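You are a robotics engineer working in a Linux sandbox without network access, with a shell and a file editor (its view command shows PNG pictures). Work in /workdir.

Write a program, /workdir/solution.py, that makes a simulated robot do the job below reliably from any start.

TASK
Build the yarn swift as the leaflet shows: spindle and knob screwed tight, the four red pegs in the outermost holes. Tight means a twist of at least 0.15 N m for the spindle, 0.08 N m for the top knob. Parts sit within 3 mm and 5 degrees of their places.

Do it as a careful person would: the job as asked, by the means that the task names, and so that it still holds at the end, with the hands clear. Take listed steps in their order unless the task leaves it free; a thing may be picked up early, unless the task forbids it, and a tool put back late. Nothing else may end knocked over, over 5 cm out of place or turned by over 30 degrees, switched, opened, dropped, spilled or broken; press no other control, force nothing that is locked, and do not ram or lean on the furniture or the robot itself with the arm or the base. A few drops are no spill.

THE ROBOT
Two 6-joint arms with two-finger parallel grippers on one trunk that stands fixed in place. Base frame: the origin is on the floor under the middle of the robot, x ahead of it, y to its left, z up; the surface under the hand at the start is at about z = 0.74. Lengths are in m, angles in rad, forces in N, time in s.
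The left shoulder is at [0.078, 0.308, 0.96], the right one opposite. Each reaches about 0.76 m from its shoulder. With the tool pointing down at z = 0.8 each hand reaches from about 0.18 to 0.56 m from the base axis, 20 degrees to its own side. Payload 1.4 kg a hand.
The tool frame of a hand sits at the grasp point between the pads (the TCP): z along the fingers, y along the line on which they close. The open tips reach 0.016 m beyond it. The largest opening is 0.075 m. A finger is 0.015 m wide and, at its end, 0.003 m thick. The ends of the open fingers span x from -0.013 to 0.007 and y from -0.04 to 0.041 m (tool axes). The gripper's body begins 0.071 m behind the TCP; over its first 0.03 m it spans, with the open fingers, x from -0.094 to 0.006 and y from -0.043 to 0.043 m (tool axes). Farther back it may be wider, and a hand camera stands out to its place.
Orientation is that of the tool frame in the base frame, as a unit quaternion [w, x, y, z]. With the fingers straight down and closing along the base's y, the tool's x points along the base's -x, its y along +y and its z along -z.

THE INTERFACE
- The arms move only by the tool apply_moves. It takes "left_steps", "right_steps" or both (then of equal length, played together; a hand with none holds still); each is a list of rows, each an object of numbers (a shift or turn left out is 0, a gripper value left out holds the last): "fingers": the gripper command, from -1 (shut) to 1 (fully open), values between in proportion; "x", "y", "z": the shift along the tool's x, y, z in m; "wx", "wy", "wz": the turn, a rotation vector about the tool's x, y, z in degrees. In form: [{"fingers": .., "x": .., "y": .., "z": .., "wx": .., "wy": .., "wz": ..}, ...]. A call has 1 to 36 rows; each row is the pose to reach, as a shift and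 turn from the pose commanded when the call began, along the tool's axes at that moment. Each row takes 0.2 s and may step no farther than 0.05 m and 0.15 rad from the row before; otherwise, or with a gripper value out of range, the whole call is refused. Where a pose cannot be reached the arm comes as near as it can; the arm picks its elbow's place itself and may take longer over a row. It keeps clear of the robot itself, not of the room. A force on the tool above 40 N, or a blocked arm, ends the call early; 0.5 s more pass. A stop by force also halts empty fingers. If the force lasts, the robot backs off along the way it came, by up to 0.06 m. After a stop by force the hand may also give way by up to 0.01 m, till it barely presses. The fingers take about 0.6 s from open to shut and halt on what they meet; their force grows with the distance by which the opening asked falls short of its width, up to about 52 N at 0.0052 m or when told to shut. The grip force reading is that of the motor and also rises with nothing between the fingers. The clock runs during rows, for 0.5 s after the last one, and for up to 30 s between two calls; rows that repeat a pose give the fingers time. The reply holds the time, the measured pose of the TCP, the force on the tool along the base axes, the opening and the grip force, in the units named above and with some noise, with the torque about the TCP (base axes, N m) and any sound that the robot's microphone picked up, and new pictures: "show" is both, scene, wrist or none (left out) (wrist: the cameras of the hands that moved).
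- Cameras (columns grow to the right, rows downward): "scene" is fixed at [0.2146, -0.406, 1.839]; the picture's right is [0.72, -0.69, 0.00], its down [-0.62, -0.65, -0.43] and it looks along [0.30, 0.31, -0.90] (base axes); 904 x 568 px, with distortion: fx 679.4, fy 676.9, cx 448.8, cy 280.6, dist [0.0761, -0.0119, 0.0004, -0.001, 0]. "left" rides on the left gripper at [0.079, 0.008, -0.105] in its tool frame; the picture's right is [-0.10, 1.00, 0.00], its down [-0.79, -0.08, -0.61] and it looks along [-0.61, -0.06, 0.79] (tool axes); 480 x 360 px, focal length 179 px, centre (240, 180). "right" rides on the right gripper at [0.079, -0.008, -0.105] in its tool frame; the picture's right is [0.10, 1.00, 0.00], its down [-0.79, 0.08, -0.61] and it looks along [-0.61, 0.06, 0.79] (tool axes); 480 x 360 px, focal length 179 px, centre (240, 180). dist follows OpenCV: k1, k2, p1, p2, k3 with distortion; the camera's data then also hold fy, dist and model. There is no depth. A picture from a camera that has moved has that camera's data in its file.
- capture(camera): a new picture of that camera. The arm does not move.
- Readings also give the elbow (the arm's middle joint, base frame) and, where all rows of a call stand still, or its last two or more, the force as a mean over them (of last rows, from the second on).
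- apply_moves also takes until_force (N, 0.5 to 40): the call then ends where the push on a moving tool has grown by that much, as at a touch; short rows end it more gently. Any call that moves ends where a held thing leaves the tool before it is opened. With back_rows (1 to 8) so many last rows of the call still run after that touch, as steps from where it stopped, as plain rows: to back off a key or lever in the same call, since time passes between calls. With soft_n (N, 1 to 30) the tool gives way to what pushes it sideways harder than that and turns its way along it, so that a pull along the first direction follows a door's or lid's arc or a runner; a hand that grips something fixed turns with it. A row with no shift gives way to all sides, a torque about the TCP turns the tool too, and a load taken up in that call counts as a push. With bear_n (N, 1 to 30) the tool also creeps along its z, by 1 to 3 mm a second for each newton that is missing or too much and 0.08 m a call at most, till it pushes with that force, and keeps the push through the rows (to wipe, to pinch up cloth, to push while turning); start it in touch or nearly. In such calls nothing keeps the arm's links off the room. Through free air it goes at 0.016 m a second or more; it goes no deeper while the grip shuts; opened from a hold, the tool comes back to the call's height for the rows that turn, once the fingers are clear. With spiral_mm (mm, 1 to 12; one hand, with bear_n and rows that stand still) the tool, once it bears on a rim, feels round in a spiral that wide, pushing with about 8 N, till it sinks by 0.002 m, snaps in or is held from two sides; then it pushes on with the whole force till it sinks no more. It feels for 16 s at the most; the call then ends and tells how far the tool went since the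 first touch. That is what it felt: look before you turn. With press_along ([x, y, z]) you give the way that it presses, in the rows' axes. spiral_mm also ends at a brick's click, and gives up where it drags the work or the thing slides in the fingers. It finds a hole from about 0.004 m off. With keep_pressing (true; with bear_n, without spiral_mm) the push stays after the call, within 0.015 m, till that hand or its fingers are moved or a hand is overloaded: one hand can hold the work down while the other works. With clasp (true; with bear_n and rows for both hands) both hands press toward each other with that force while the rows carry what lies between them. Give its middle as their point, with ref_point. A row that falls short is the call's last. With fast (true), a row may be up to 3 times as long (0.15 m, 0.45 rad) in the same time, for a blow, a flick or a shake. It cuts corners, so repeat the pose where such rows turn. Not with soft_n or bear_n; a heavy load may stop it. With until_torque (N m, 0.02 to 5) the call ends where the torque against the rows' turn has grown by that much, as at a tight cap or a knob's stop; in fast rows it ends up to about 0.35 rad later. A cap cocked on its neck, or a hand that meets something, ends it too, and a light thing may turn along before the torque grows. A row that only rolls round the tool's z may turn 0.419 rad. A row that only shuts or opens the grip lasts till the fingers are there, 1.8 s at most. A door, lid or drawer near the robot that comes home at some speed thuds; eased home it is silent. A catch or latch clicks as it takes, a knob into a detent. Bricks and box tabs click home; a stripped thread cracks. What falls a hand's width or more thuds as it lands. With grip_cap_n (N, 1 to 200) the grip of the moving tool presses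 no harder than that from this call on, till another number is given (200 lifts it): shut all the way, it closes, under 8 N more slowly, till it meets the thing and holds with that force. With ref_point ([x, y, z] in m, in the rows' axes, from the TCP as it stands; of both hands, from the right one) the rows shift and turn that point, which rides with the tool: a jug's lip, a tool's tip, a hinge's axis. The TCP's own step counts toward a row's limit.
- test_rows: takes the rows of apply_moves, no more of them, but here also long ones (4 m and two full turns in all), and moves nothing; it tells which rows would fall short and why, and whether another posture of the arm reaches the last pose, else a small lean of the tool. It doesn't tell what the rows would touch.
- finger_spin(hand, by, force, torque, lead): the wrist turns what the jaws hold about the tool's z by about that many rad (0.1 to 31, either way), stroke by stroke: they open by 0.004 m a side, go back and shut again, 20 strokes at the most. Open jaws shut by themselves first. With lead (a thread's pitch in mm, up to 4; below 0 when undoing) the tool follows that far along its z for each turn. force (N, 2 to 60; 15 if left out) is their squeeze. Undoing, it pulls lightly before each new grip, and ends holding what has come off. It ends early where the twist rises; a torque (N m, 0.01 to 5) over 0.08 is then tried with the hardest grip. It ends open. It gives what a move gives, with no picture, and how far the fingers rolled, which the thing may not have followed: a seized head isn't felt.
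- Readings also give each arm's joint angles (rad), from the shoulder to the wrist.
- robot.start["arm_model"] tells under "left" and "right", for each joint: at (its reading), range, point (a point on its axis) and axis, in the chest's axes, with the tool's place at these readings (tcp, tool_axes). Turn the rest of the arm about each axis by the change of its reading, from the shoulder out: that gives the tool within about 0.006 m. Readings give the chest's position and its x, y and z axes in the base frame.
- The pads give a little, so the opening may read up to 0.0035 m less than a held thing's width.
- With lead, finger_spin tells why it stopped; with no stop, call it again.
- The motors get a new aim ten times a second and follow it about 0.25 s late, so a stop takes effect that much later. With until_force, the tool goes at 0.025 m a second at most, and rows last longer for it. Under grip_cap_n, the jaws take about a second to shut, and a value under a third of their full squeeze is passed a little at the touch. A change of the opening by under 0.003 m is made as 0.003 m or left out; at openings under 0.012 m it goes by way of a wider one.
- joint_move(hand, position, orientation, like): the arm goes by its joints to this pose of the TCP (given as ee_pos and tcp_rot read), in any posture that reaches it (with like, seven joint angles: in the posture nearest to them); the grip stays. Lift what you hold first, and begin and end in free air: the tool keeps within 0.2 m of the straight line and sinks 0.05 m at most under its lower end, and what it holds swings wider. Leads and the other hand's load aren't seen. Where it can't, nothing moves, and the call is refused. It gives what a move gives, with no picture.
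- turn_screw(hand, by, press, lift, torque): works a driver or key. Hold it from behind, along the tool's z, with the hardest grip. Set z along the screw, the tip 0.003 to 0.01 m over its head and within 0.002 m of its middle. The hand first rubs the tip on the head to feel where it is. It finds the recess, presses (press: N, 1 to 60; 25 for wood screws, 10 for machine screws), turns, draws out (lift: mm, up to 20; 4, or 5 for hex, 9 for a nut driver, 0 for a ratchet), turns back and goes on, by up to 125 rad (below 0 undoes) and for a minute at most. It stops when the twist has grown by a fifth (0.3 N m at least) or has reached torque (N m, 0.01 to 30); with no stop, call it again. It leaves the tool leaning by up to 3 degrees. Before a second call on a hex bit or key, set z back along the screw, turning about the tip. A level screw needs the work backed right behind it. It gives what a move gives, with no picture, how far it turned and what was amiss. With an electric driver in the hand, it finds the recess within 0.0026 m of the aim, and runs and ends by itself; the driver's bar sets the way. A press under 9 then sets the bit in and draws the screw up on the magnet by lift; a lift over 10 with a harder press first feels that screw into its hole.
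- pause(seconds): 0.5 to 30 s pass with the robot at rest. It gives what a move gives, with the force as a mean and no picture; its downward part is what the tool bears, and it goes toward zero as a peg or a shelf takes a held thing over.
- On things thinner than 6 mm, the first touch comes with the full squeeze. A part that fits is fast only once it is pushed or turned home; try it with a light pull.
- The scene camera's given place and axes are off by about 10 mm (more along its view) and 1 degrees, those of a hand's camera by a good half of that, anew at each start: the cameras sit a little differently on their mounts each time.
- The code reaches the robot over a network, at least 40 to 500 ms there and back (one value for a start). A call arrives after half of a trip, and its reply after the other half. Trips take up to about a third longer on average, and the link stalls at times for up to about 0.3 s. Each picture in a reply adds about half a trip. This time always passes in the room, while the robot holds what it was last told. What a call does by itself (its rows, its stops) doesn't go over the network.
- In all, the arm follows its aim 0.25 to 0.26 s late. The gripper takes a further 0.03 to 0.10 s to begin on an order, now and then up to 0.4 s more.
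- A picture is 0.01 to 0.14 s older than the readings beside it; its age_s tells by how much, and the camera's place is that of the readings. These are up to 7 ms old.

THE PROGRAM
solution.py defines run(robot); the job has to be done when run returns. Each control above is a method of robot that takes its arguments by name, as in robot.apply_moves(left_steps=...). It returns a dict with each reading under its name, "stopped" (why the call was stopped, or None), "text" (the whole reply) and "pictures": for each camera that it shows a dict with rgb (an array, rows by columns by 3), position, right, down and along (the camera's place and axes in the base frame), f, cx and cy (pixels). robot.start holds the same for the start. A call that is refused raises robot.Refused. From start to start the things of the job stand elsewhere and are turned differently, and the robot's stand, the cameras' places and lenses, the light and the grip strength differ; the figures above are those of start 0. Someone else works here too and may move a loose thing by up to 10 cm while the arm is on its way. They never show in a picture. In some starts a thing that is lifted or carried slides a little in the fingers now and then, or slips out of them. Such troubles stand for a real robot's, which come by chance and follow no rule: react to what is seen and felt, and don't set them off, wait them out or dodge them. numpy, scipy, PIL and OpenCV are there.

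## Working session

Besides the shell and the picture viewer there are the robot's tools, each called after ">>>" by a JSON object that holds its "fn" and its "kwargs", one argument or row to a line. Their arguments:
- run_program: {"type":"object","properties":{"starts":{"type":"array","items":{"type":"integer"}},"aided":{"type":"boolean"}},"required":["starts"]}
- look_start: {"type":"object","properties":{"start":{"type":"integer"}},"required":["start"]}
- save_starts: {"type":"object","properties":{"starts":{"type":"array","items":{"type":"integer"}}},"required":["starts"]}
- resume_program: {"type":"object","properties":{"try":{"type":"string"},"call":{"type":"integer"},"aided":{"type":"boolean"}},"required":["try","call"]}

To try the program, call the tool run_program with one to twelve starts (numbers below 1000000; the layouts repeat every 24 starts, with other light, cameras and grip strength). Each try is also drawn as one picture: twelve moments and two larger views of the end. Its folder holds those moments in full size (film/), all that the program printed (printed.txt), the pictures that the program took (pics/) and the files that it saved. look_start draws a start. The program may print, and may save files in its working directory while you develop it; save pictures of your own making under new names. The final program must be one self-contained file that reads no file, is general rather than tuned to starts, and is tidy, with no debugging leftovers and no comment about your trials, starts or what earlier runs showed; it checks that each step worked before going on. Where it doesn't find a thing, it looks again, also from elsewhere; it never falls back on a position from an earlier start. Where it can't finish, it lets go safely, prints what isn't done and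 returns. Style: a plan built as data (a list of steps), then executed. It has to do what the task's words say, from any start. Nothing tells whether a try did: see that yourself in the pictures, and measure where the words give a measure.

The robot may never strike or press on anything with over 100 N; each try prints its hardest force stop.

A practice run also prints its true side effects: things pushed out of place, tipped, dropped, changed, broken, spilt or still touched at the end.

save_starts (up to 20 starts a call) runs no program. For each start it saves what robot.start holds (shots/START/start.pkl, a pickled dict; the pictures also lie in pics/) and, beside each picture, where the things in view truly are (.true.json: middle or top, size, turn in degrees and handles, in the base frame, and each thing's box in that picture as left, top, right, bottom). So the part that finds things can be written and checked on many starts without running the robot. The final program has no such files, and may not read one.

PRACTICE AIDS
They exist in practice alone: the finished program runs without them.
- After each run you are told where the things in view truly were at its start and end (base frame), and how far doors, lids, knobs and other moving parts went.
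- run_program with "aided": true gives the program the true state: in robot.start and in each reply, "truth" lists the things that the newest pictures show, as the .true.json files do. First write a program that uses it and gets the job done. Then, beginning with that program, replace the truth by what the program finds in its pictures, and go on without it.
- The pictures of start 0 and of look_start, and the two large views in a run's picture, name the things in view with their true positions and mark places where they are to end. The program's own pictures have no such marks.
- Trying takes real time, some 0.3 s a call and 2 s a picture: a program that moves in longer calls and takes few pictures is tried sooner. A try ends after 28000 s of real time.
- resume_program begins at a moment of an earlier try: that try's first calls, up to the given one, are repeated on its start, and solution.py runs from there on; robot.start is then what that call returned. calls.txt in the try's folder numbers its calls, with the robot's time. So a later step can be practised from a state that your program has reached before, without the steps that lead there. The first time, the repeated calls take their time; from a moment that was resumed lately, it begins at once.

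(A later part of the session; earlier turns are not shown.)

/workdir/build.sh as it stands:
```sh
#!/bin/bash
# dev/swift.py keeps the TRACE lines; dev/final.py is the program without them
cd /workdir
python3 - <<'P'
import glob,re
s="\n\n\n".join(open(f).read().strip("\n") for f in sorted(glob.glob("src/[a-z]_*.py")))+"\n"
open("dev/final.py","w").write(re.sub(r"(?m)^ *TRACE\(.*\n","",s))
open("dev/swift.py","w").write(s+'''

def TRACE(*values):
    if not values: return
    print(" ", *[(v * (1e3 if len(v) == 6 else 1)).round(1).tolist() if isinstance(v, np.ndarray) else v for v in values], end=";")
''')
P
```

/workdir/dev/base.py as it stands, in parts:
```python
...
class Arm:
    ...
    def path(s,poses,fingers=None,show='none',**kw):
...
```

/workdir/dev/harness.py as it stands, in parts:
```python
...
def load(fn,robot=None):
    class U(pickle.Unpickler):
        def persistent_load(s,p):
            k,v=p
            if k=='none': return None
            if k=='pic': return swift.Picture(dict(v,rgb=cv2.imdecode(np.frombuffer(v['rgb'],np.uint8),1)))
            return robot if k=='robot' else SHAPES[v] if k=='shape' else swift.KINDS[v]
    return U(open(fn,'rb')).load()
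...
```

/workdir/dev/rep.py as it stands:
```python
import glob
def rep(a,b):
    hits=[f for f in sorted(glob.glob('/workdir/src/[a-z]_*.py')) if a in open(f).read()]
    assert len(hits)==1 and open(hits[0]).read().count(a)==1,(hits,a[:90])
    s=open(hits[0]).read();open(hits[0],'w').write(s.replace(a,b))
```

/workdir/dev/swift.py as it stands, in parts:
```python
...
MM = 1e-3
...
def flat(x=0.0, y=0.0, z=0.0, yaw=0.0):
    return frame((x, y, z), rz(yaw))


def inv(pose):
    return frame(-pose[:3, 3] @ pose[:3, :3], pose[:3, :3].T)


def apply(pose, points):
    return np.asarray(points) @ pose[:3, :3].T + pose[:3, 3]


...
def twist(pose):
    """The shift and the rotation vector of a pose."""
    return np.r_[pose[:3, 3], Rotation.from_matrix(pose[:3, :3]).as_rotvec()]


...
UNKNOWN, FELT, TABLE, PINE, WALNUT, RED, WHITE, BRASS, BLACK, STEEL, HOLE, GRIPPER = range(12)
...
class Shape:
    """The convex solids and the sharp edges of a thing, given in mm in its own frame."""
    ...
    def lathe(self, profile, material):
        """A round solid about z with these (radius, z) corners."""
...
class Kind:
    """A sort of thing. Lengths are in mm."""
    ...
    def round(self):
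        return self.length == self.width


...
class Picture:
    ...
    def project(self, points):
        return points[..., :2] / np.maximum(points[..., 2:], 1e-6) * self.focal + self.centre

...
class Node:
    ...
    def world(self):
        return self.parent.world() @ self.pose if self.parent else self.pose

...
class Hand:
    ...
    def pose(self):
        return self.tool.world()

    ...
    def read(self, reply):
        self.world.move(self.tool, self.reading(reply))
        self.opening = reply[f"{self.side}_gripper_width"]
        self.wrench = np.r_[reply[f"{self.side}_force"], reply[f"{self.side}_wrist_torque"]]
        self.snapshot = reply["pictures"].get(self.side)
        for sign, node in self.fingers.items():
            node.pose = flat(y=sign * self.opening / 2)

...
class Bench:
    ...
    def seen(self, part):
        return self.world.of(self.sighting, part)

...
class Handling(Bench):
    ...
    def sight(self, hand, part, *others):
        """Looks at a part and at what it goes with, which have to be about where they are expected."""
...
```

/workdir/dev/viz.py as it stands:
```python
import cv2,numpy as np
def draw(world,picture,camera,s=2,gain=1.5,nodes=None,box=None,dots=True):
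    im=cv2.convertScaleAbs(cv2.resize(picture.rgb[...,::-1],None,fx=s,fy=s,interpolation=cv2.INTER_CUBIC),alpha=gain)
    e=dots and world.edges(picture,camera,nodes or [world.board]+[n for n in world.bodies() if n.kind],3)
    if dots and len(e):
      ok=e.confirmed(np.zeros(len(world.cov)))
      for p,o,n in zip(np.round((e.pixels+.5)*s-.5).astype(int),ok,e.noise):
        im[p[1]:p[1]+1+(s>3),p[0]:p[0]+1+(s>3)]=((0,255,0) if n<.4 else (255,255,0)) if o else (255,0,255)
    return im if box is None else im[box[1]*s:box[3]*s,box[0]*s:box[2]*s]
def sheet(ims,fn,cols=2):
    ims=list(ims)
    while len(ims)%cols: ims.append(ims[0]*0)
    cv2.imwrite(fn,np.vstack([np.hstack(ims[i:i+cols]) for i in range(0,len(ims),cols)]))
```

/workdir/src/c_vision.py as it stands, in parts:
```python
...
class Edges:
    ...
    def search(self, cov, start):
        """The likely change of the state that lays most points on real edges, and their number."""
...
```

View /workdir/tmp/w.png

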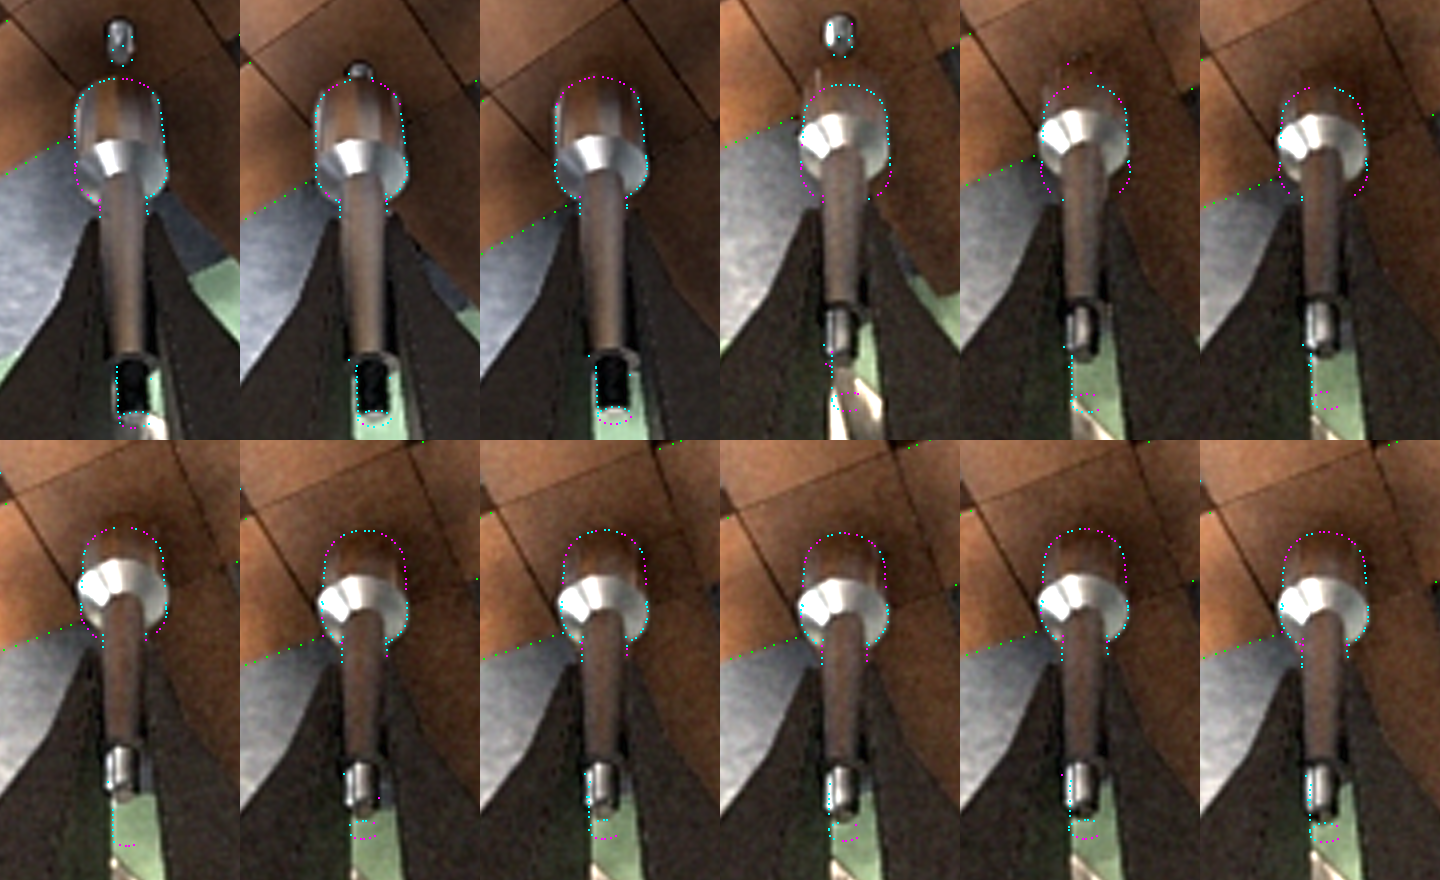

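```bash
cd /workdir && awk '/== 1 /{f=1} /== 2 /{f=0} f' runs/046_start110/trace.txt | cut -c1-220 | head -24; du -sh runs; df -h . | tail -1; python3 - <<'E'
import glob,re
out=[]
for d in sorted(glob.glob('runs/04[0-6]_start*')):
    try: t=open(d+'/trace.txt').read()
    except: continue
    m=re.search(r'== 2 .*?(?=\n== 3|\Z)',t,re.S)
    if not m: continue
    L=re.findall(r'look\[(\d+)\][^\n]*spindle \d+ ([\d.]+) err\[([^\]]*)\]',m.group(0))
    if L: out.append(f'{d[5:]}:{L[1][0]}');print(d[5:],' '.join(f'{s}[{e.replace(" ","")}]' for n,s,e in L[:7]),re.findall(r'left \[[^\]]*\]',m.group(0)))
open('tmp/sp.txt','w').write(' '.join(out))
E
```

```text
== 1 lay the cross foot into the studded foot @11 t=29
  carry right 3.29 False;   look[13] 0.92 cross foot 129 0.96
   look[14] 0.91 cross foot 154 1.00
   look[15] 0.87 cross foot 139 0.97
   look[17] 0.87 cross foot 128 0.90 err[1, -2, 1]t0/1
  STRAYED cross foot;   look[18] 0.89 studded foot 120 0.97 cross foot 94 0.88 err[1, 0, 0]t6/6
   look[19] 0.82 studded foot 71 0.96 cross foot 101 0.96 err[0, -1, 0]t0/0
  D;   look[21] 0.82 studded foot 73 0.88 cross foot 100 0.98 err[0, 0, 0]t1/1
  20.9(1.2,4.4);  P;  17.0(0.7,-0.9);  D;  13.1(-0.1,-0.6);  D;   look[25] 0.81 studded foot 70 0.77 cross foot 109 0.99 err[0, 0, -1]t1/1
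  10.4(0.5,-0.7);  P;  10.4(-0.3,-0.3);  P;  11.0(-0.2,-1.4);  R;  16.6(0.7,0.0);  D;  12.5(0.5,-0.5);  D;  STRAYED cross foot;   look[31] 0.80 studded foot 69 0.78 cross foot 109 0.91 err[0, -1, 0]t0/1
  10.0(0.9,-0.3);  P;  8.7(-0.7,-0.5);  P;  10.1(0.4,-0.6);  R;  14.1(-0.3,0.0);  D;  10.3(0.5,-0.4);  D;   look[37] 0.80 studded foot 70 0.79 cross foot 109 0.89 err[0, 0, 0]t0/1
  9.9(-0.0,0.6);  P;  10.5(-0.1,-1.2);  P;  10.3(-0.1,-0.4);  R;   look[41] 0.82 studded foot 70 0.89 cross foot 108 0.94 err[0, 0, 0]t0/0
  11.7(-0.3,0.0);  P;  9.9(-0.7,-0.9);  P;  10.0(1.1,-0.0);  R;  13.8(0.1,0.6);  D;  9.7(0.1,0.9);  D;  STRAYED studded foot;   look[47] 0.82 studded foot 69 0.80 cross foot 109 0.91 err[0, 0, 0]t0/1
  9.9(1.5,1.0);  P;  10.1(-0.6,-0.6);  P;  10.2(-0.7,-1.8);  R;  13.8(0.9,0.9);  D;  10.2(0.1,-0.3);  D;  STRAYED cross foot;   look[53] 0.83 studded foot 71 0.80 cross foot 73 0.95 err[0, 1, 0]t1/1
  10.2(-0.0,0.9);  P;  9.7(-0.5,-1.3);  P;  10.0(-1.2,-0.2);  R;  14.3(-0.1,1.9);  D;  10.7(1.1,-0.3);  D;   look[59] 0.81 studded foot 74 0.76 cross foot 74 0.96 err[0, 1, 0]t1/1
  7.8(0.9,-0.1);  P;  4.4(-0.9,-0.8);  D;   look[62] 0.82 studded foot 77 0.82 cross foot 62 0.95 err[0, 1, 0]t0/0
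  0.3(-0.3,-0.9);   look[65] 0.83 studded foot 200 0.94 cross foot 97 0.96
  left [-0.0, 0.0, -0.3, -0.0, 4.3, 0.3] 97 0.96;
   truth [([432, 159, 758], 0.0, 0)] foot [([432, 159, 763], -90.0, 0)] studd [0, 1, 0] cross [0, 1, 0]

3.2G	runs
/dev/vda        252G  5.0G   77G   7% /
043_start49 0.37[1,0,1] 0.62[0,0,1] 0.57[0,0,1] 0.65[0,0,1] ['left [0.2, 0.1, 7.5, -6.7, -17.9, -0.1]']
043_start51 0.67[0,0,-1] 0.68[1,1,-1] 0.62[0,0,-1] 0.48[0,0,-1] 0.56[1,0,-1] 0.69[1,0,-6] ['left [0.4, 0.1, 5.8, -5.1, -21.6, -0.1]']
043_start52 0.69[1,0,-1] 0.60[1,0,-1] 0.49[1,1,-1] 0.44[1,1,0] 0.63[1,0,-1] ['left [0.3, -0.0, 6.7, -9.0, -3.5, -0.0]']
043_start54 0.73[0,0,1] 0.63[0,0,0] 0.68[0,0,0] 0.60[0,-1,0] ['left [0.5, -0.1, 6.4, -8.1, -23.4, -0.1]']
043_start55 0.83[-1,1,0] 0.72[1,1,0] 0.72[0,1,0] 0.74[1,0,0] ['left [0.4, 0.1, 6.3, -7.6, -21.2, -0.1]']
043_start58 0.63[-1,-1,1] 0.64[-1,-1,0] 0.62[-1,0,0] 0.70[-1,-1,1] ['left [0.3, 0.3, 5.7, 1.1, -11.1, 0.0]']
043_start62 0.81[0,0,0] 0.75[0,0,0] 0.75[-1,0,1] 0.71[0,-1,1] ['left [0.5, -0.0, 7.0, -2.9, -26.2, -0.0]']
043_start63 0.64[1,1,0] 0.71[1,0,-1] 0.50[1,0,-1] 0.61[1,1,-1] ['left [0.3, -0.2, 7.0, -7.1, -20.3, -0.1]']
043_start66 0.72[1,0,0] 0.68[1,1,1] 0.69[0,0,0] 0.65[1,1,0] ['left [0.4, 0.1, 6.2, -7.4, -9.6, -0.0]']
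043_start71 0.57[1,0,20] 0.40[1,0,20] 0.61[0,0,1] 0.73[0,1,1] 0.78[-1,1,1] 0.76[-1,0,1] ['left [0.4, -0.7, 7.2, -8.1, -21.2, -0.1]']
046_start109 0.70[-1,1,0] 0.74[0,1,0] 0.72[-1,0,0] 0.79[-1,0,0] 0.78[-1,0,0] 0.76[0,1,1] 0.70[0,1,0] ['left [0.5, -0.3, 6.1, -8.3, -20.9, -0.1]']
046_start110 0.76[-1,1,0] 0.72[0,2,0] 0.59[0,1,1] 0.55[-1,1,0] ['left [0.5, -0.2, 7.5, -4.9, -29.2, -0.1]']
```

```bash
cd /workdir && cat > tmp/t2.py <<'E'
import sys,glob; sys.path.insert(0,'/workdir/dev')
from harness import *
from swift import *
from viz import *
A=[]
for a in open('tmp/sp.txt').read().split():
    run,n=a.split(':');W,pic,cam,focus=load(f'runs/{run}/obs/{int(n):04d}.pkl')
    k=next(k for k in W.nodes if k.name=='spindle');c=pic.project(apply(inv(cam.world())@k.world(),(0,0,.04))).astype(int)
    A.append(draw(W,pic,cam,4,1.7,box=[c[0]-24,c[1]-62,c[0]+24,c[1]+62],dots=False).copy())
sheet(A,'tmp/w.png',6)
E
python3 tmp/t2.py
```

```text
(no output)
```

View /workdir/tmp/w.png

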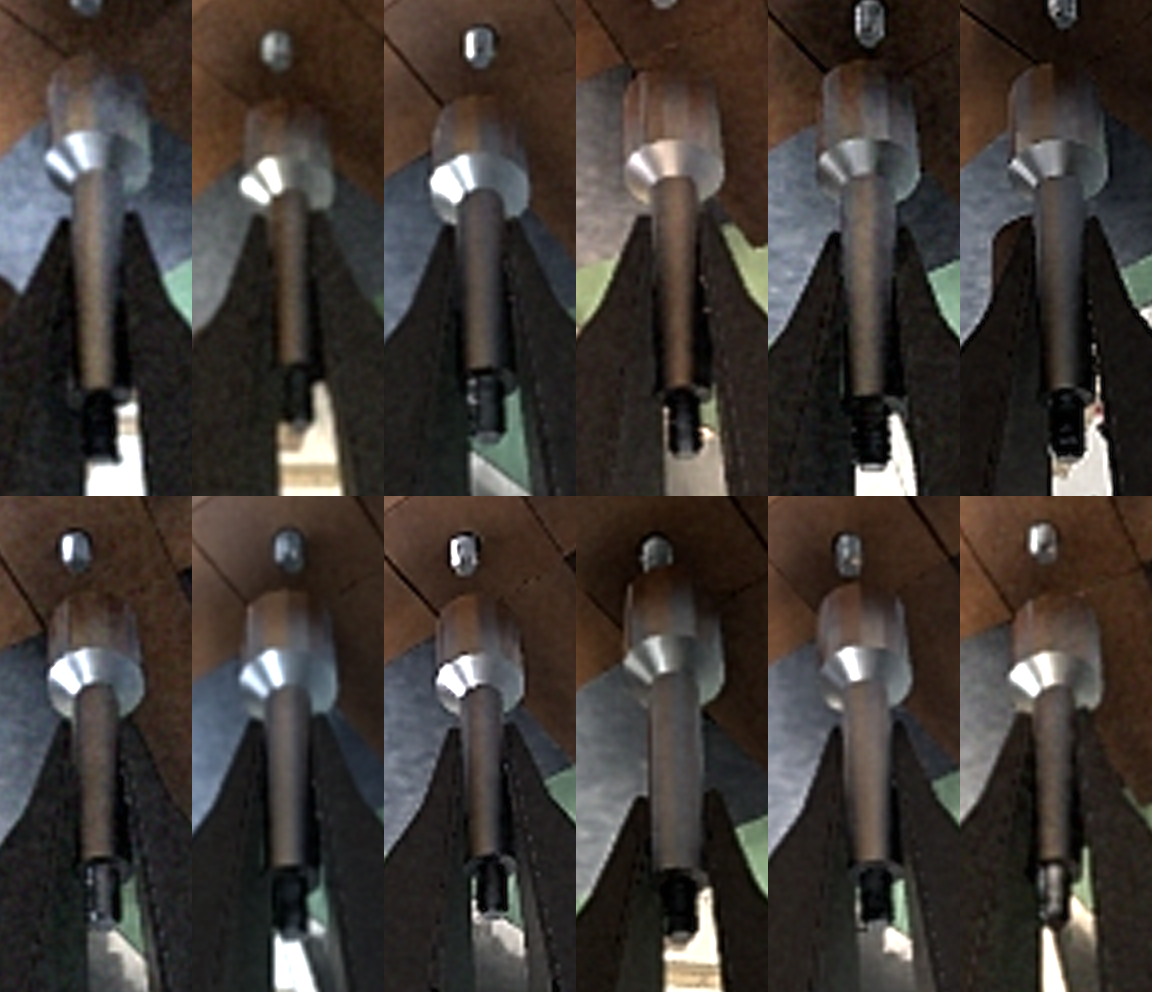

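```bash
cd /workdir && cat > dev/sptest.py <<'E'
"""held spindle: errors after sight with a simulated slide"""
import sys,glob,re,io,contextlib; sys.path.insert(0,'/workdir/dev')
from harness import *
from swift import *
import swift
swift.TRACE=lambda *a:None
def cases():
    for d in sorted(glob.glob('/workdir/runs/04[3-9]_start*')):
        try: t=open(d+'/trace.txt').read()
        except: continue
        m=re.search(r'== 2 .*?(?=\n== 3|\Z)',t,re.S)
        L=re.findall(r'look\[(\d+)\][^\n]*spindle \d+ ([\d.]+) err\[([^\]]*)\]',m.group(0)) if m else []
        for n,s,e in L[:4]:
            if max(map(abs,eval(e)))<2: yield d,int(n)
class B(Handling):
    def __init__(s,W,pic): s.world=W;s.pic=pic
class H: pass
res={};shares=[];gone=[]
for d,n in cases():
    for slide in (0,5,10,18):
        W,pic,cam,focus=load(f'{d}/obs/{n:04d}.pkl');sp=next(k for k in focus if k.name=='spindle');p0=sp.pose.copy()
        sp.pose=sp.pose@flat(z=slide*MM);h=H();h.camera=cam;h.held=sp;h.picture=lambda:pic;b=B(W,pic)
        try: b.sight(h,sp,*[k for k in focus if k is not sp]);e=np.linalg.norm((inv(p0)@sp.pose)[:3,3])*1e3
        except Lost: e=99
        res.setdefault(slide,[]).append(e)
        if slide==0: shares.append(b.seen(sp).share)
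for k,v in res.items(): v=np.array(v);print(k,len(v),'median %.1f'%np.median(v),'>2:',(v>2).sum(),'>4:',(v>4).sum(),'lost',(v==99).sum())
print(np.percentile(shares,[0,10,50]).round(2))
E
python3 dev/sptest.py; python3 - <<'E'
import sys;sys.path.insert(0,'dev')
from rep import rep
rep('''BLACK, STEEL, HOLE, GRIPPER = range(12)''','''BLACK, STEEL, SHEEN, HOLE, GRIPPER = range(13)''')
rep('''[0, 0.1, 0], [-2, 0, 0], [-2, 0.05, 0]])''','''[0, 0.1, 0], [0.5, 0.1, 0], [-2, 0, 0], [-2, 0.05, 0]])''')
rep('''Kind(Shape().lathe([(10, 0), (10, 19.7), (4.9, 25.5), (4.9, 70), (2.8, 70), (2.8, 80)], STEEL),
''','''Kind(Shape().lathe([(10, 0), (10, 19.7)], STEEL).lathe([(10, 19.7), (4.9, 25.5)], SHEEN)
                    .lathe([(4.9, 25.5), (4.9, 70), (2.8, 70), (2.8, 80)], STEEL),
''')
rep('''    loose = np.isin(materials, (UNKNOWN, STEEL, WHITE)).any(0)
''','''    gleam = (materials == SHEEN).any(0) & (materials == STEEL).any(0)
    loose = np.isin(materials, (UNKNOWN, STEEL, SHEEN, WHITE)).any(0) & ~gleam
''')
E
./build.sh; python3 dev/sptest.py
```

```text
0 45 median 0.0 >2: 0 >4: 0 lost 0
5 45 median 3.4 >2: 33 >4: 19 lost 0
10 45 median 9.4 >2: 32 >4: 26 lost 0
18 45 median 17.4 >2: 33 >4: 29 lost 0
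[0.37 0.52 0.68]
0 45 median 0.0 >2: 0 >4: 0 lost 0
5 45 median 2.4 >2: 28 >4: 4 lost 0
10 45 median 2.8 >2: 32 >4: 15 lost 0
18 45 median 2.1 >2: 24 >4: 3 lost 0
[0.47 0.57 0.65]
```

```bash
cd /workdir && cat > tmp/t3.py <<'E'
import sys;sys.argv=['x'];src=open('/workdir/dev/sptest.py').read().split('res={}')[0];exec(src)
from viz import *
ims=[];seen=set()
for d,n in cases():
    if d in seen and not n%3==0: continue
    seen.add(d)
    for slide in (10,):
        W,pic,cam,focus=load(f'{d}/obs/{n:04d}.pkl');sp=next(k for k in focus if k.name=='spindle');p0=sp.pose.copy()
        sp.pose=sp.pose@flat(z=slide*MM);h=H();h.camera=cam;h.held=sp;h.picture=lambda:pic;b=B(W,pic);ev=[]
        swift.TRACE=lambda *a:ev.extend(x if isinstance(x,str) else round(x) for x in a if not isinstance(x,np.ndarray))
        b.sight(h,sp,*[k for k in focus if k is not sp]);e=(sp.pose-p0)[:3,3]*1e3
        print(d[-8:],n,e.round(1),(twist(inv(p0)@sp.pose)[3:]/DEG).round(1),b.seen(sp).count,round(b.seen(sp).share,2),ev)
        if np.linalg.norm(e)>2.5:
            c=pic.project(apply(inv(cam.world())@sp.world(),(0,0,.04))).astype(int);ims.append(draw(W,pic,cam,4,1.7,[sp],box=[c[0]-24,c[1]-62,c[0]+24,c[1]+62]).copy())
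sheet(ims[:7],'/workdir/tmp/w.png',7)
E
python3 tmp/t3.py
```

```text
_start49 31 [-0.8 -0.4 -1.6] [-1.3 -0.4  0. ] 175 0.51 ['RECONSIDERED', 'spindle', -150, 18]
_start49 33 [ 0.9  0.1 -2.1] [-0.   0.2  0. ] 157 0.61 ['RECONSIDERED', 'spindle', -174, 118]
_start51 41 [ 1.4 -0.1 -2.4] [ 0.3  2.  -0. ] 129 0.74 ['STRAYED spindle']
_start51 42 [-0.9 -0.   0.5] [0.  0.8 0. ] 132 0.76 ['RECONSIDERED', 'spindle', -155, 157]
_start52 45 [ 1.7 -0.1 -5.5] [-0.2  1.  -0. ] 168 0.66 []
_start54 32 [ 2.1 -0.3 -6. ] [-0.3  1.3 -0.1] 175 0.59 []
_start54 33 [-2.3 -0.1  0.5] [ 0.3 -3.5  0. ] 160 0.71 ['RECONSIDERED', 'spindle', -192, 135]
_start54 36 [-2.  -0.2  0.2] [ 0.5 -2.7  0. ] 149 0.82 ['STRAYED spindle']
_start55 40 [-2.1 -0.7  0.1] [-1.2 -2.  -0. ] 172 0.63 ['RECONSIDERED', 'spindle', -145, 113]
_start55 42 [-1.8  0.1  0.4] [-0.7 -2.9 -0. ] 169 0.64 ['RECONSIDERED', 'spindle', -160, 108]
_start58 34 [-6.5 -0.5  6.4] [-1.5 -5.8 -0. ] 151 0.59 ['RECONSIDERED', 'spindle', -175, 121]
_start58 36 [-1.4 -0.   0.6] [-0.3 -1.   0. ] 151 0.61 ['RECONSIDERED', 'spindle', -124, 112]
_start62 36 [ 1.   0.2 -3.6] [ 0.1  0.6 -0. ] 149 0.8 ['STRAYED spindle']
_start63 39 [-0.1  0.1  0.1] [ 0.3  1.6 -0. ] 152 0.72 ['STRAYED spindle']
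_start66 41 [-0.2  0.1 -2. ] [ 0.3  0.4 -0. ] 147 0.74 ['STRAYED spindle']
_start66 42 [-1.2 -0.2 -1. ] [-0.7 -2.9  0.1] 144 0.75 ['RECONSIDERED', 'spindle', -181, 211]
_start66 45 [-0.7 -0.2 -1. ] [-0.4 -1.2 -0. ] 144 0.78 ['STRAYED spindle']
_start71 41 [ 0.5  0.  -5.6] [ 0.5  2.6 -0. ] 186 0.37 []
_start71 42 [-0.7  0.1 -0.8] [-0.2 -1.5 -0. ] 196 0.71 ['RECONSIDERED', 'spindle', -111, 217]
start109 34 [-8.6 -0.5  6.3] [ -2.5 -10.4  -0.3] 154 0.66 ['RECONSIDERED', 'spindle', -154, 106]
start109 36 [-1.  -0.3 -1.3] [-0.6 -2.4 -0. ] 158 0.8 ['RECONSIDERED', 'spindle', -125, 252]
start110 71 [ 1.5 -0.3 -2.6] [-1.2  1.1  0. ] 130 0.81 ['STRAYED spindle']
```

View /workdir/tmp/w.png

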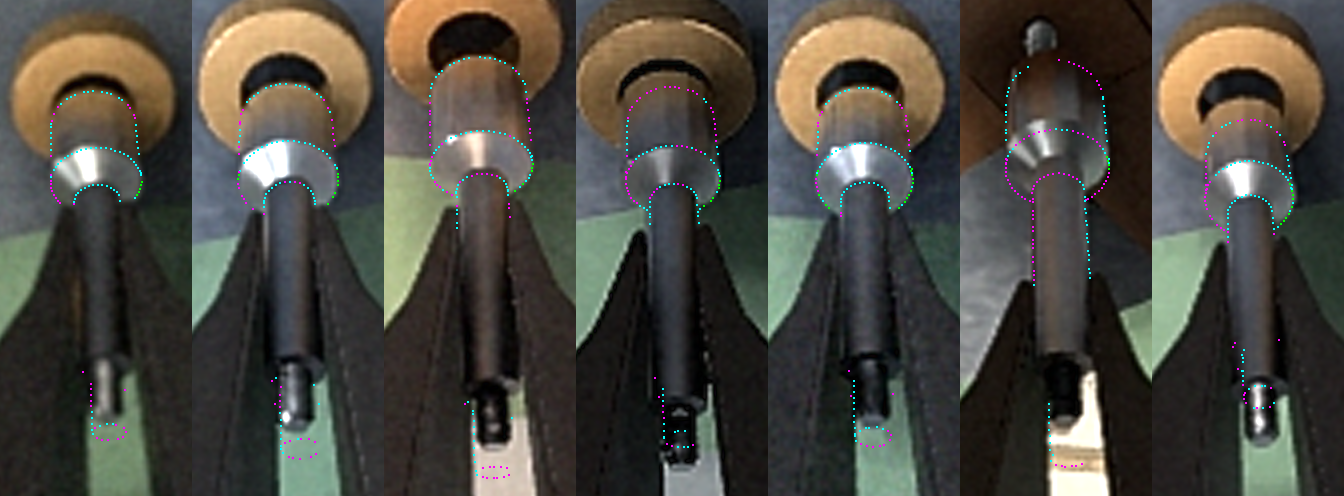

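```bash
cd /workdir && python3 - <<'E'
import glob,re
for k in (2,11,9):
  print('step',k)
  for d in sorted(glob.glob('runs/04[2-6]_start*')):
    try: t=open(d+'/trace.txt').read()
    except: continue
    for m in re.findall(r'== %d .*?(?=\n== |\Z)'%k,t,re.S):
        v=re.findall(r' (-?\d+\.\d)\(',m)
        if v: print(' '.join(v),'->',[x.split(', ')[2] for x in re.findall(r'left \[[^\]]*\]',m)],end=' | ')
  print()
E
```

```text
step 2
8.7 9.1 9.2 9.4 9.1 9.2 9.3 7.0 -> ['5.4'] | 11.3 11.3 6.1 -> ['5.4'] | 6.9 -> ['1.1'] | 11.4 11.5 11.3 6.3 -> ['5.4'] | 10.9 5.6 -> ['5.4'] | 6.3 -> ['6.9'] | 11.4 6.2 -> ['7.3'] | 6.1 -> ['7.4'] | 7.0 -> ['7.5'] | 10.3 10.4 0.1 -> ['5.8'] | 10.3 10.8 10.7 10.9 5.6 -> ['6.7'] | 6.6 -> ['6.4'] | 6.4 -> ['6.3'] | 6.8 -> ['5.7'] | 6.7 -> ['7.0'] | 10.4 5.3 -> ['7.0'] | 6.2 -> ['6.2'] | 11.5 12.1 12.5 7.7 6.7 -> ['7.2'] | 10.9 11.4 11.8 11.7 12.8 11.0 7.4 -> ['6.1'] | 11.0 6.5 -> ['7.5'] | 
step 11
5.9 -> ['4.6'] | 9.6 6.1 -> ['5.6'] | 6.9 -> ['4.6'] | 6.0 -> ['5.4'] | 10.5 10.7 6.6 -> ['5.6'] | 9.7 5.9 -> ['4.2'] | 6.1 -> ['4.7'] | 9.7 5.9 -> ['5.6'] | 6.6 -> ['5.5'] | 8.1 6.1 -> ['4.5'] | 9.8 6.2 -> ['5.7'] | 6.3 -> ['6.0'] | 9.8 9.8 5.8 -> ['4.6'] | 6.1 -> ['5.2'] | 6.9 -> ['5.0'] | 
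step 9
5.2 -> ['3.1'] | 4.6 -> ['3.1'] | 4.0 -> ['-0.6'] | 4.6 -> ['1.9'] | 8.3 1.0 -> ['4.2'] | 3.3 -> ['1.7'] | 2.9 -> ['1.7'] | -0.4 -> ['3.0'] | 3.1 -> ['-0.6'] | 4.8 -> ['0.5'] | 11.5 2.7 -> ['-1.3'] | 6.2 0.2 -> ['-0.8'] | 4.5 -> ['-1.3'] | 2.3 -> ['-1.6'] | 3.5 -> ['1.1'] | 
```

```bash
cd /workdir; ls; wc -l src/*.py; cat build.sh; cat src/f_bench.py
```

```text
build.sh
dev
pics
runs
shots
solution.py
src
start0
tmp
   165 src/a_geometry.py
   235 src/b_shapes.py
   564 src/c_vision.py
   161 src/d_hands.py
   209 src/e_planning.py
   213 src/f_bench.py
   280 src/g_skills.py
   217 src/h_steps.py
  2044 total
#!/bin/bash
# dev/swift.py keeps the TRACE lines; dev/final.py is the program without them
cd /workdir
python3 - <<'P'
import glob,re
s="\n\n\n".join(open(f).read().strip("\n") for f in sorted(glob.glob("src/[a-z]_*.py")))+"\n"
open("dev/final.py","w").write(re.sub(r"(?m)^ *TRACE\(.*\n","",s))
open("dev/swift.py","w").write(s+'''

def TRACE(*values):
    if not values: return
    print(" ", *[(v * (1e3 if len(v) == 6 else 1)).round(1).tolist() if isinstance(v, np.ndarray) else v for v in values], end=";")
''')
P

# ---------------------------------------------------------------------------------------------
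# Looking and finding
# ---------------------------------------------------------------------------------------------

PEGS = [f"peg {number}" for number in (1, 2, 3, 4)]
ARMS = ("lower arm", "upper arm")
TWINS = {"studded foot": "cross foot", "cross foot": "studded foot", "lower arm": "upper arm", "upper arm": "lower arm"}
SEATS = {"spindle": HOLDERS["spindle holder"][0], "washer": raised(HOLDERS["washer pin"][0], 9 * MM),
         **dict(zip(PEGS, PEG_SEATS))}
# What the left hand looks at first, from how far and turned how; the right one mirrors it.
OVERVIEWS = [(0, 0.29, 0.33, 0), (0.06, 0.2, 0.26, 35), (-0.04, 0.04, 0.26, -35)]
LOOKOUTS = np.array([(0.0, 0.0), (0.06, -0.2), (-0.08, 0.0), (0.09, 0.26), (0.07, -0.36), (-0.1, -0.25),
                     (0.13, -0.08), (-0.1, 0.2), (0.12, 0.08), (-0.06, -0.4)])


@dataclass(frozen=True)
class Joint:
    """Where a part belongs."""
    part: Node
    base: Node
    seat: np.ndarray        # its pose in the base's frame
    hover: float            # the height over the seat at which it is lined up
    near: float = 1.5 * MM  # the height over the seat under which it counts as on

    def goal(self):
        """The seat, turned about its z as near to the part's present heading as the part's shape allows."""
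        return turned_like(self.base.world() @ self.seat, self.part)

    def misfit(self):
        return twist(inv(self.goal()) @ self.part.world())

    def aside(self):
        """How far the part is beside its seat, in the board's axes."""
        return (self.part.world() - self.goal())[:3, 3] * [1, 1, 0]

    def over(self, height, shift=0):
        """The tool's pose that holds the part at some height over the seat."""
        return frame(height * UP + shift) @ self.goal() @ inv(self.part.pose)


def turned_like(goal, part):
    turn = yaw_of(inv(goal) @ part.world())
    return goal @ flat(yaw=turn if part.kind.round else turn - wrap(turn, np.pi))


def look_alikes(pose):
    """The poses of an arm in which some of its holes lie where they do in this one."""
    return [pose @ flat(count * HOLE_PITCH) for count in range(-2, 3)]


class Bench:
    """The two hands and the parts, and the ways to find the parts and to keep them in sight."""

    def __init__(self, robot):
        self.world = World()
        self.hands = [Hand(robot, self.world, side) for side in ("right", "left")]
        kinds = {name: kind for name, kind in KINDS.items() if name != "peg"} | dict.fromkeys(PEGS, KINDS["peg"])
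        self.parts = {name: self.world.add(Node(name, self.world.board, np.eye(4), kind=kind), np.zeros(6))
                      for name, kind in kinds.items()}
        self.joints, self.homes = {}, {}    # where each part belongs, and where it was taken from
        self.loose = {part for name, part in self.parts.items() if name not in SEATS}   # what may stand anywhere
        for part in self.parts.values():
            part.known = False

    def calibrate(self, hand, picture):
        """Finds out how the camera sits on the hand, from the fingers that it shows."""
        fingers = list(hand.fingers.values())
        self.world.cov, _ = self.world.adjust(picture, hand.camera, fingers, self.world.cov, (24, 12, 5, 3))

    def rest(self, part, pose, shift=4, turn=3):
        """Notes that a part stands on the board, to within so many mm and degrees."""
        self.world.reset(part, self.world.board, pose, spread(shift, shift, 0.03, 0.02, 0.02, turn))
        part.stray = doubt(6, 6, 0, 0, 0, 4)

    def lose(self, part):
        """Notes that a part has to be looked for. If the arms sit on it, they may have swung, too."""
        self.loose.add(part)
        if not part.under(self.world.board):
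            self.rest(part, self.world.lying(*part.world()[:2, 3], yaw_of(part.world())))
        for node in (part, self.parts["lower arm"]):
            node.known = node.known and not node.under(part)

    def missing(self):
        return [part for part in self.parts.values() if not part.known]

    def in_holder(self, picture, camera, part):
        if part.name not in SEATS:
            return False
        world, seat = self.world, SEATS[part.name]
        _, seen = world.try_at(picture, camera, part, world.board, seat, doubt(1.5, 1.5, 0.5, 0.3, 0.3, 0))
        if seen.convincing(part.kind):
            world.reset(part, world.board, seat, spread(0.7, 0.7, 0.1, 1.5, 1.5, 0))
            part.stray = None
        return part.known

    def on_base(self, picture, camera, part):
        """Looks for a part where it has been brought to: on its seat, or caught on the way there."""
        joint = self.joints.get(part.name)
        if not joint or not joint.base.found():
            return False
        if part.name == "lower arm":
            poses = [joint.seat @ flat(yaw=yaw) for yaw in np.arange(0, 360, 6) * DEG]
        else:
            poses = [raised(joint.seat, height) for height in np.arange(0, joint.hover, 8 * MM)]
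        pose, seen = self.world.best_of(picture, camera, part, joint.base, poses, doubt(1, 1, 3, 1, 1, 3))
        if seen.convincing(part.kind) and seen.count >= 35:
            self.world.reset(part, joint.base, pose, spread(0.5, 0.5, 1, 1, 1, 1))
            part.stray = doubt(1, 1, 3, 1, 1, 8)
        return part.known

    def on_board(self, picture, camera, part):
        """Looks for a part that stands anywhere in a picture."""
        world, kind, found = self.world, part.kind, []
        loaded = any(other.parent is part for other in self.parts.values())
        guesses = world.candidates(picture, camera, part) if part in self.loose and kind.material != STEEL else []
        if loaded:
            guesses += [part.pose @ flat(yaw=yaw) for yaw in np.arange(-40, 50, 10) * DEG]
        for guess in guesses:
            cov = doubt(5, 5, 1.5, 0.7, 0.7, 0 if kind.round else 3)
            pose, seen = world.try_at(picture, camera, part, world.board, guess, cov)
            if seen.share > 0.6 and kind.material == PINE:
                pose, seen = world.best_of(picture, camera, part, world.board, look_alikes(pose), cov)
            if seen.convincing(kind) and (kind.round or loaded or self.is_bar(picture, camera, part, pose, seen)):
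                found.append((seen.merit, world.lying(*pose[:2, 3], yaw_of(pose))))
        if found:
            self.rest(part, max(found, key=lambda entry: entry[0])[1])
        return part.known

    def is_bar(self, picture, camera, part, pose, seen):
        """Whether enough of a bar shows, and its middle looks like its own rather than its twin's."""
        kind, world, cov = part.kind, self.world, doubt(0.3, 0.3, 0.3, 0.1, 0.1, 0.1)
        if seen.share < 0.75 or seen.marks.share < 0.6 or np.ptp(seen.edges.along) < 0.6 * kind.length * MM:
            return False
        own, other = (world.try_at(picture, camera, part, world.board, pose, cov, shape)[1]
                      for shape in (kind.shape, KINDS[TWINS[part.name]].shape))
        own, other = (sighting[abs(sighting.edges.along) < (kind.width / 2 + 4) * MM] for sighting in (own, other))
        return own.count >= 15 and own.share > other.share + 0.2

    def look(self, hand, *focus):
        """Corrects the estimate with a new picture from a hand."""
        self.picture = hand.picture()
        self.sighting = self.world.observe(self.picture, hand.camera, focus)

    def seen(self, part):
        return self.world.of(self.sighting, part)

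    def other(self, hand):
        return self.hands[1 - self.hands.index(hand)]

    def park(self, hand):
        pose = frame((0.26, 0.46 * SIDES[hand.side], 0.97), pointing(0.6 * SIDES[hand.side], 0.1))
        angles = backward(hand.side, pose)
        if abs(angles - hand.tool.angles).max() > 0.05:
            hand.follow(way_to(hand, hand.pose_at(angles)))

    def travel(self, hand, pose, opening=None):
        """Takes a hand over everything to a pose, with the other hand out of its way."""
        self.park(self.other(hand))
        hand.follow(way_to(hand, pose), opening=opening, show="wrist")

    def view(self, hand, point, distance=0.3, turn=0):
        """Moves a hand so that its camera sees a point well; returns False where it cannot."""
        poses = vantages(hand, point, distance + np.array([0, 0.04, 0.08]), (turn, 0, 35, -35))
        if len(poses):
            self.travel(hand, poses[0], None if hand.held else WIDEST)
        return len(poses) > 0

    def regard(self, part):
        """Brings the camera that gets the nearest to a part over it; returns its hand."""
        point = part.world()[:3, 3]
        for hand in self.hands[::1 if apply(inv(self.world.trunk.world()), point)[1] < 0 else -1]:
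            if self.view(hand, point, 0.2):
                return hand
        raise Trouble(f"no camera gets a view of the {part.name}")

    def search(self, hand):
        """Looks for all the parts that are not known in a new picture."""
        self.look(hand)
        for part in self.missing():
            if any(where(self.picture, hand.camera, part) for where in (self.in_holder, self.on_base, self.on_board)):
                TRACE("found", part.name, part.parent.name, part.world()[:3, 3] * 1e3)
                self.world.cov, _ = self.world.adjust(self.picture, hand.camera, [part], self.world.cov, (3,))

    def survey(self):
        """Finds out how the cameras sit and where the board is, and then finds all the parts."""
        for hand in self.hands:
            picture = hand.picture()
            self.calibrate(hand, picture)
            if hand is self.hands[0]:
                self.world.register(picture, hand.camera)
        for hand in self.hands:
            sign, oriented = SIDES[hand.side], False
            for x, y, distance, turn in OVERVIEWS:
                if self.view(hand, np.array([x, y * sign, 0]), distance, turn * sign):
                    oriented = oriented or self.world.register(hand.picture(), hand.camera)
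                    if oriented:
                        self.search(hand)
            if not oriented:
                raise Trouble(f"the {hand.side} camera does not find the board")
        self.find()

    def find(self, near=None):
        """Looks over the board from one place after another till all the parts are known."""
        spots = LOOKOUTS if near is None else [near, *sorted(LOOKOUTS, key=lambda spot: np.hypot(*(spot - near)))]
        for turn in (0, 50, -50):
            for spot in spots:
                hand = self.hands[int(apply(inv(self.world.trunk.world()), np.r_[spot, 0])[1] > 0)]
                if self.missing() and self.view(hand, np.r_[spot, 0], 0.26, turn):
                    self.search(hand)
            self.loose.update(self.missing())
        if self.missing():
            raise Trouble("not found: " + ", ".join(part.name for part in self.missing()))
```

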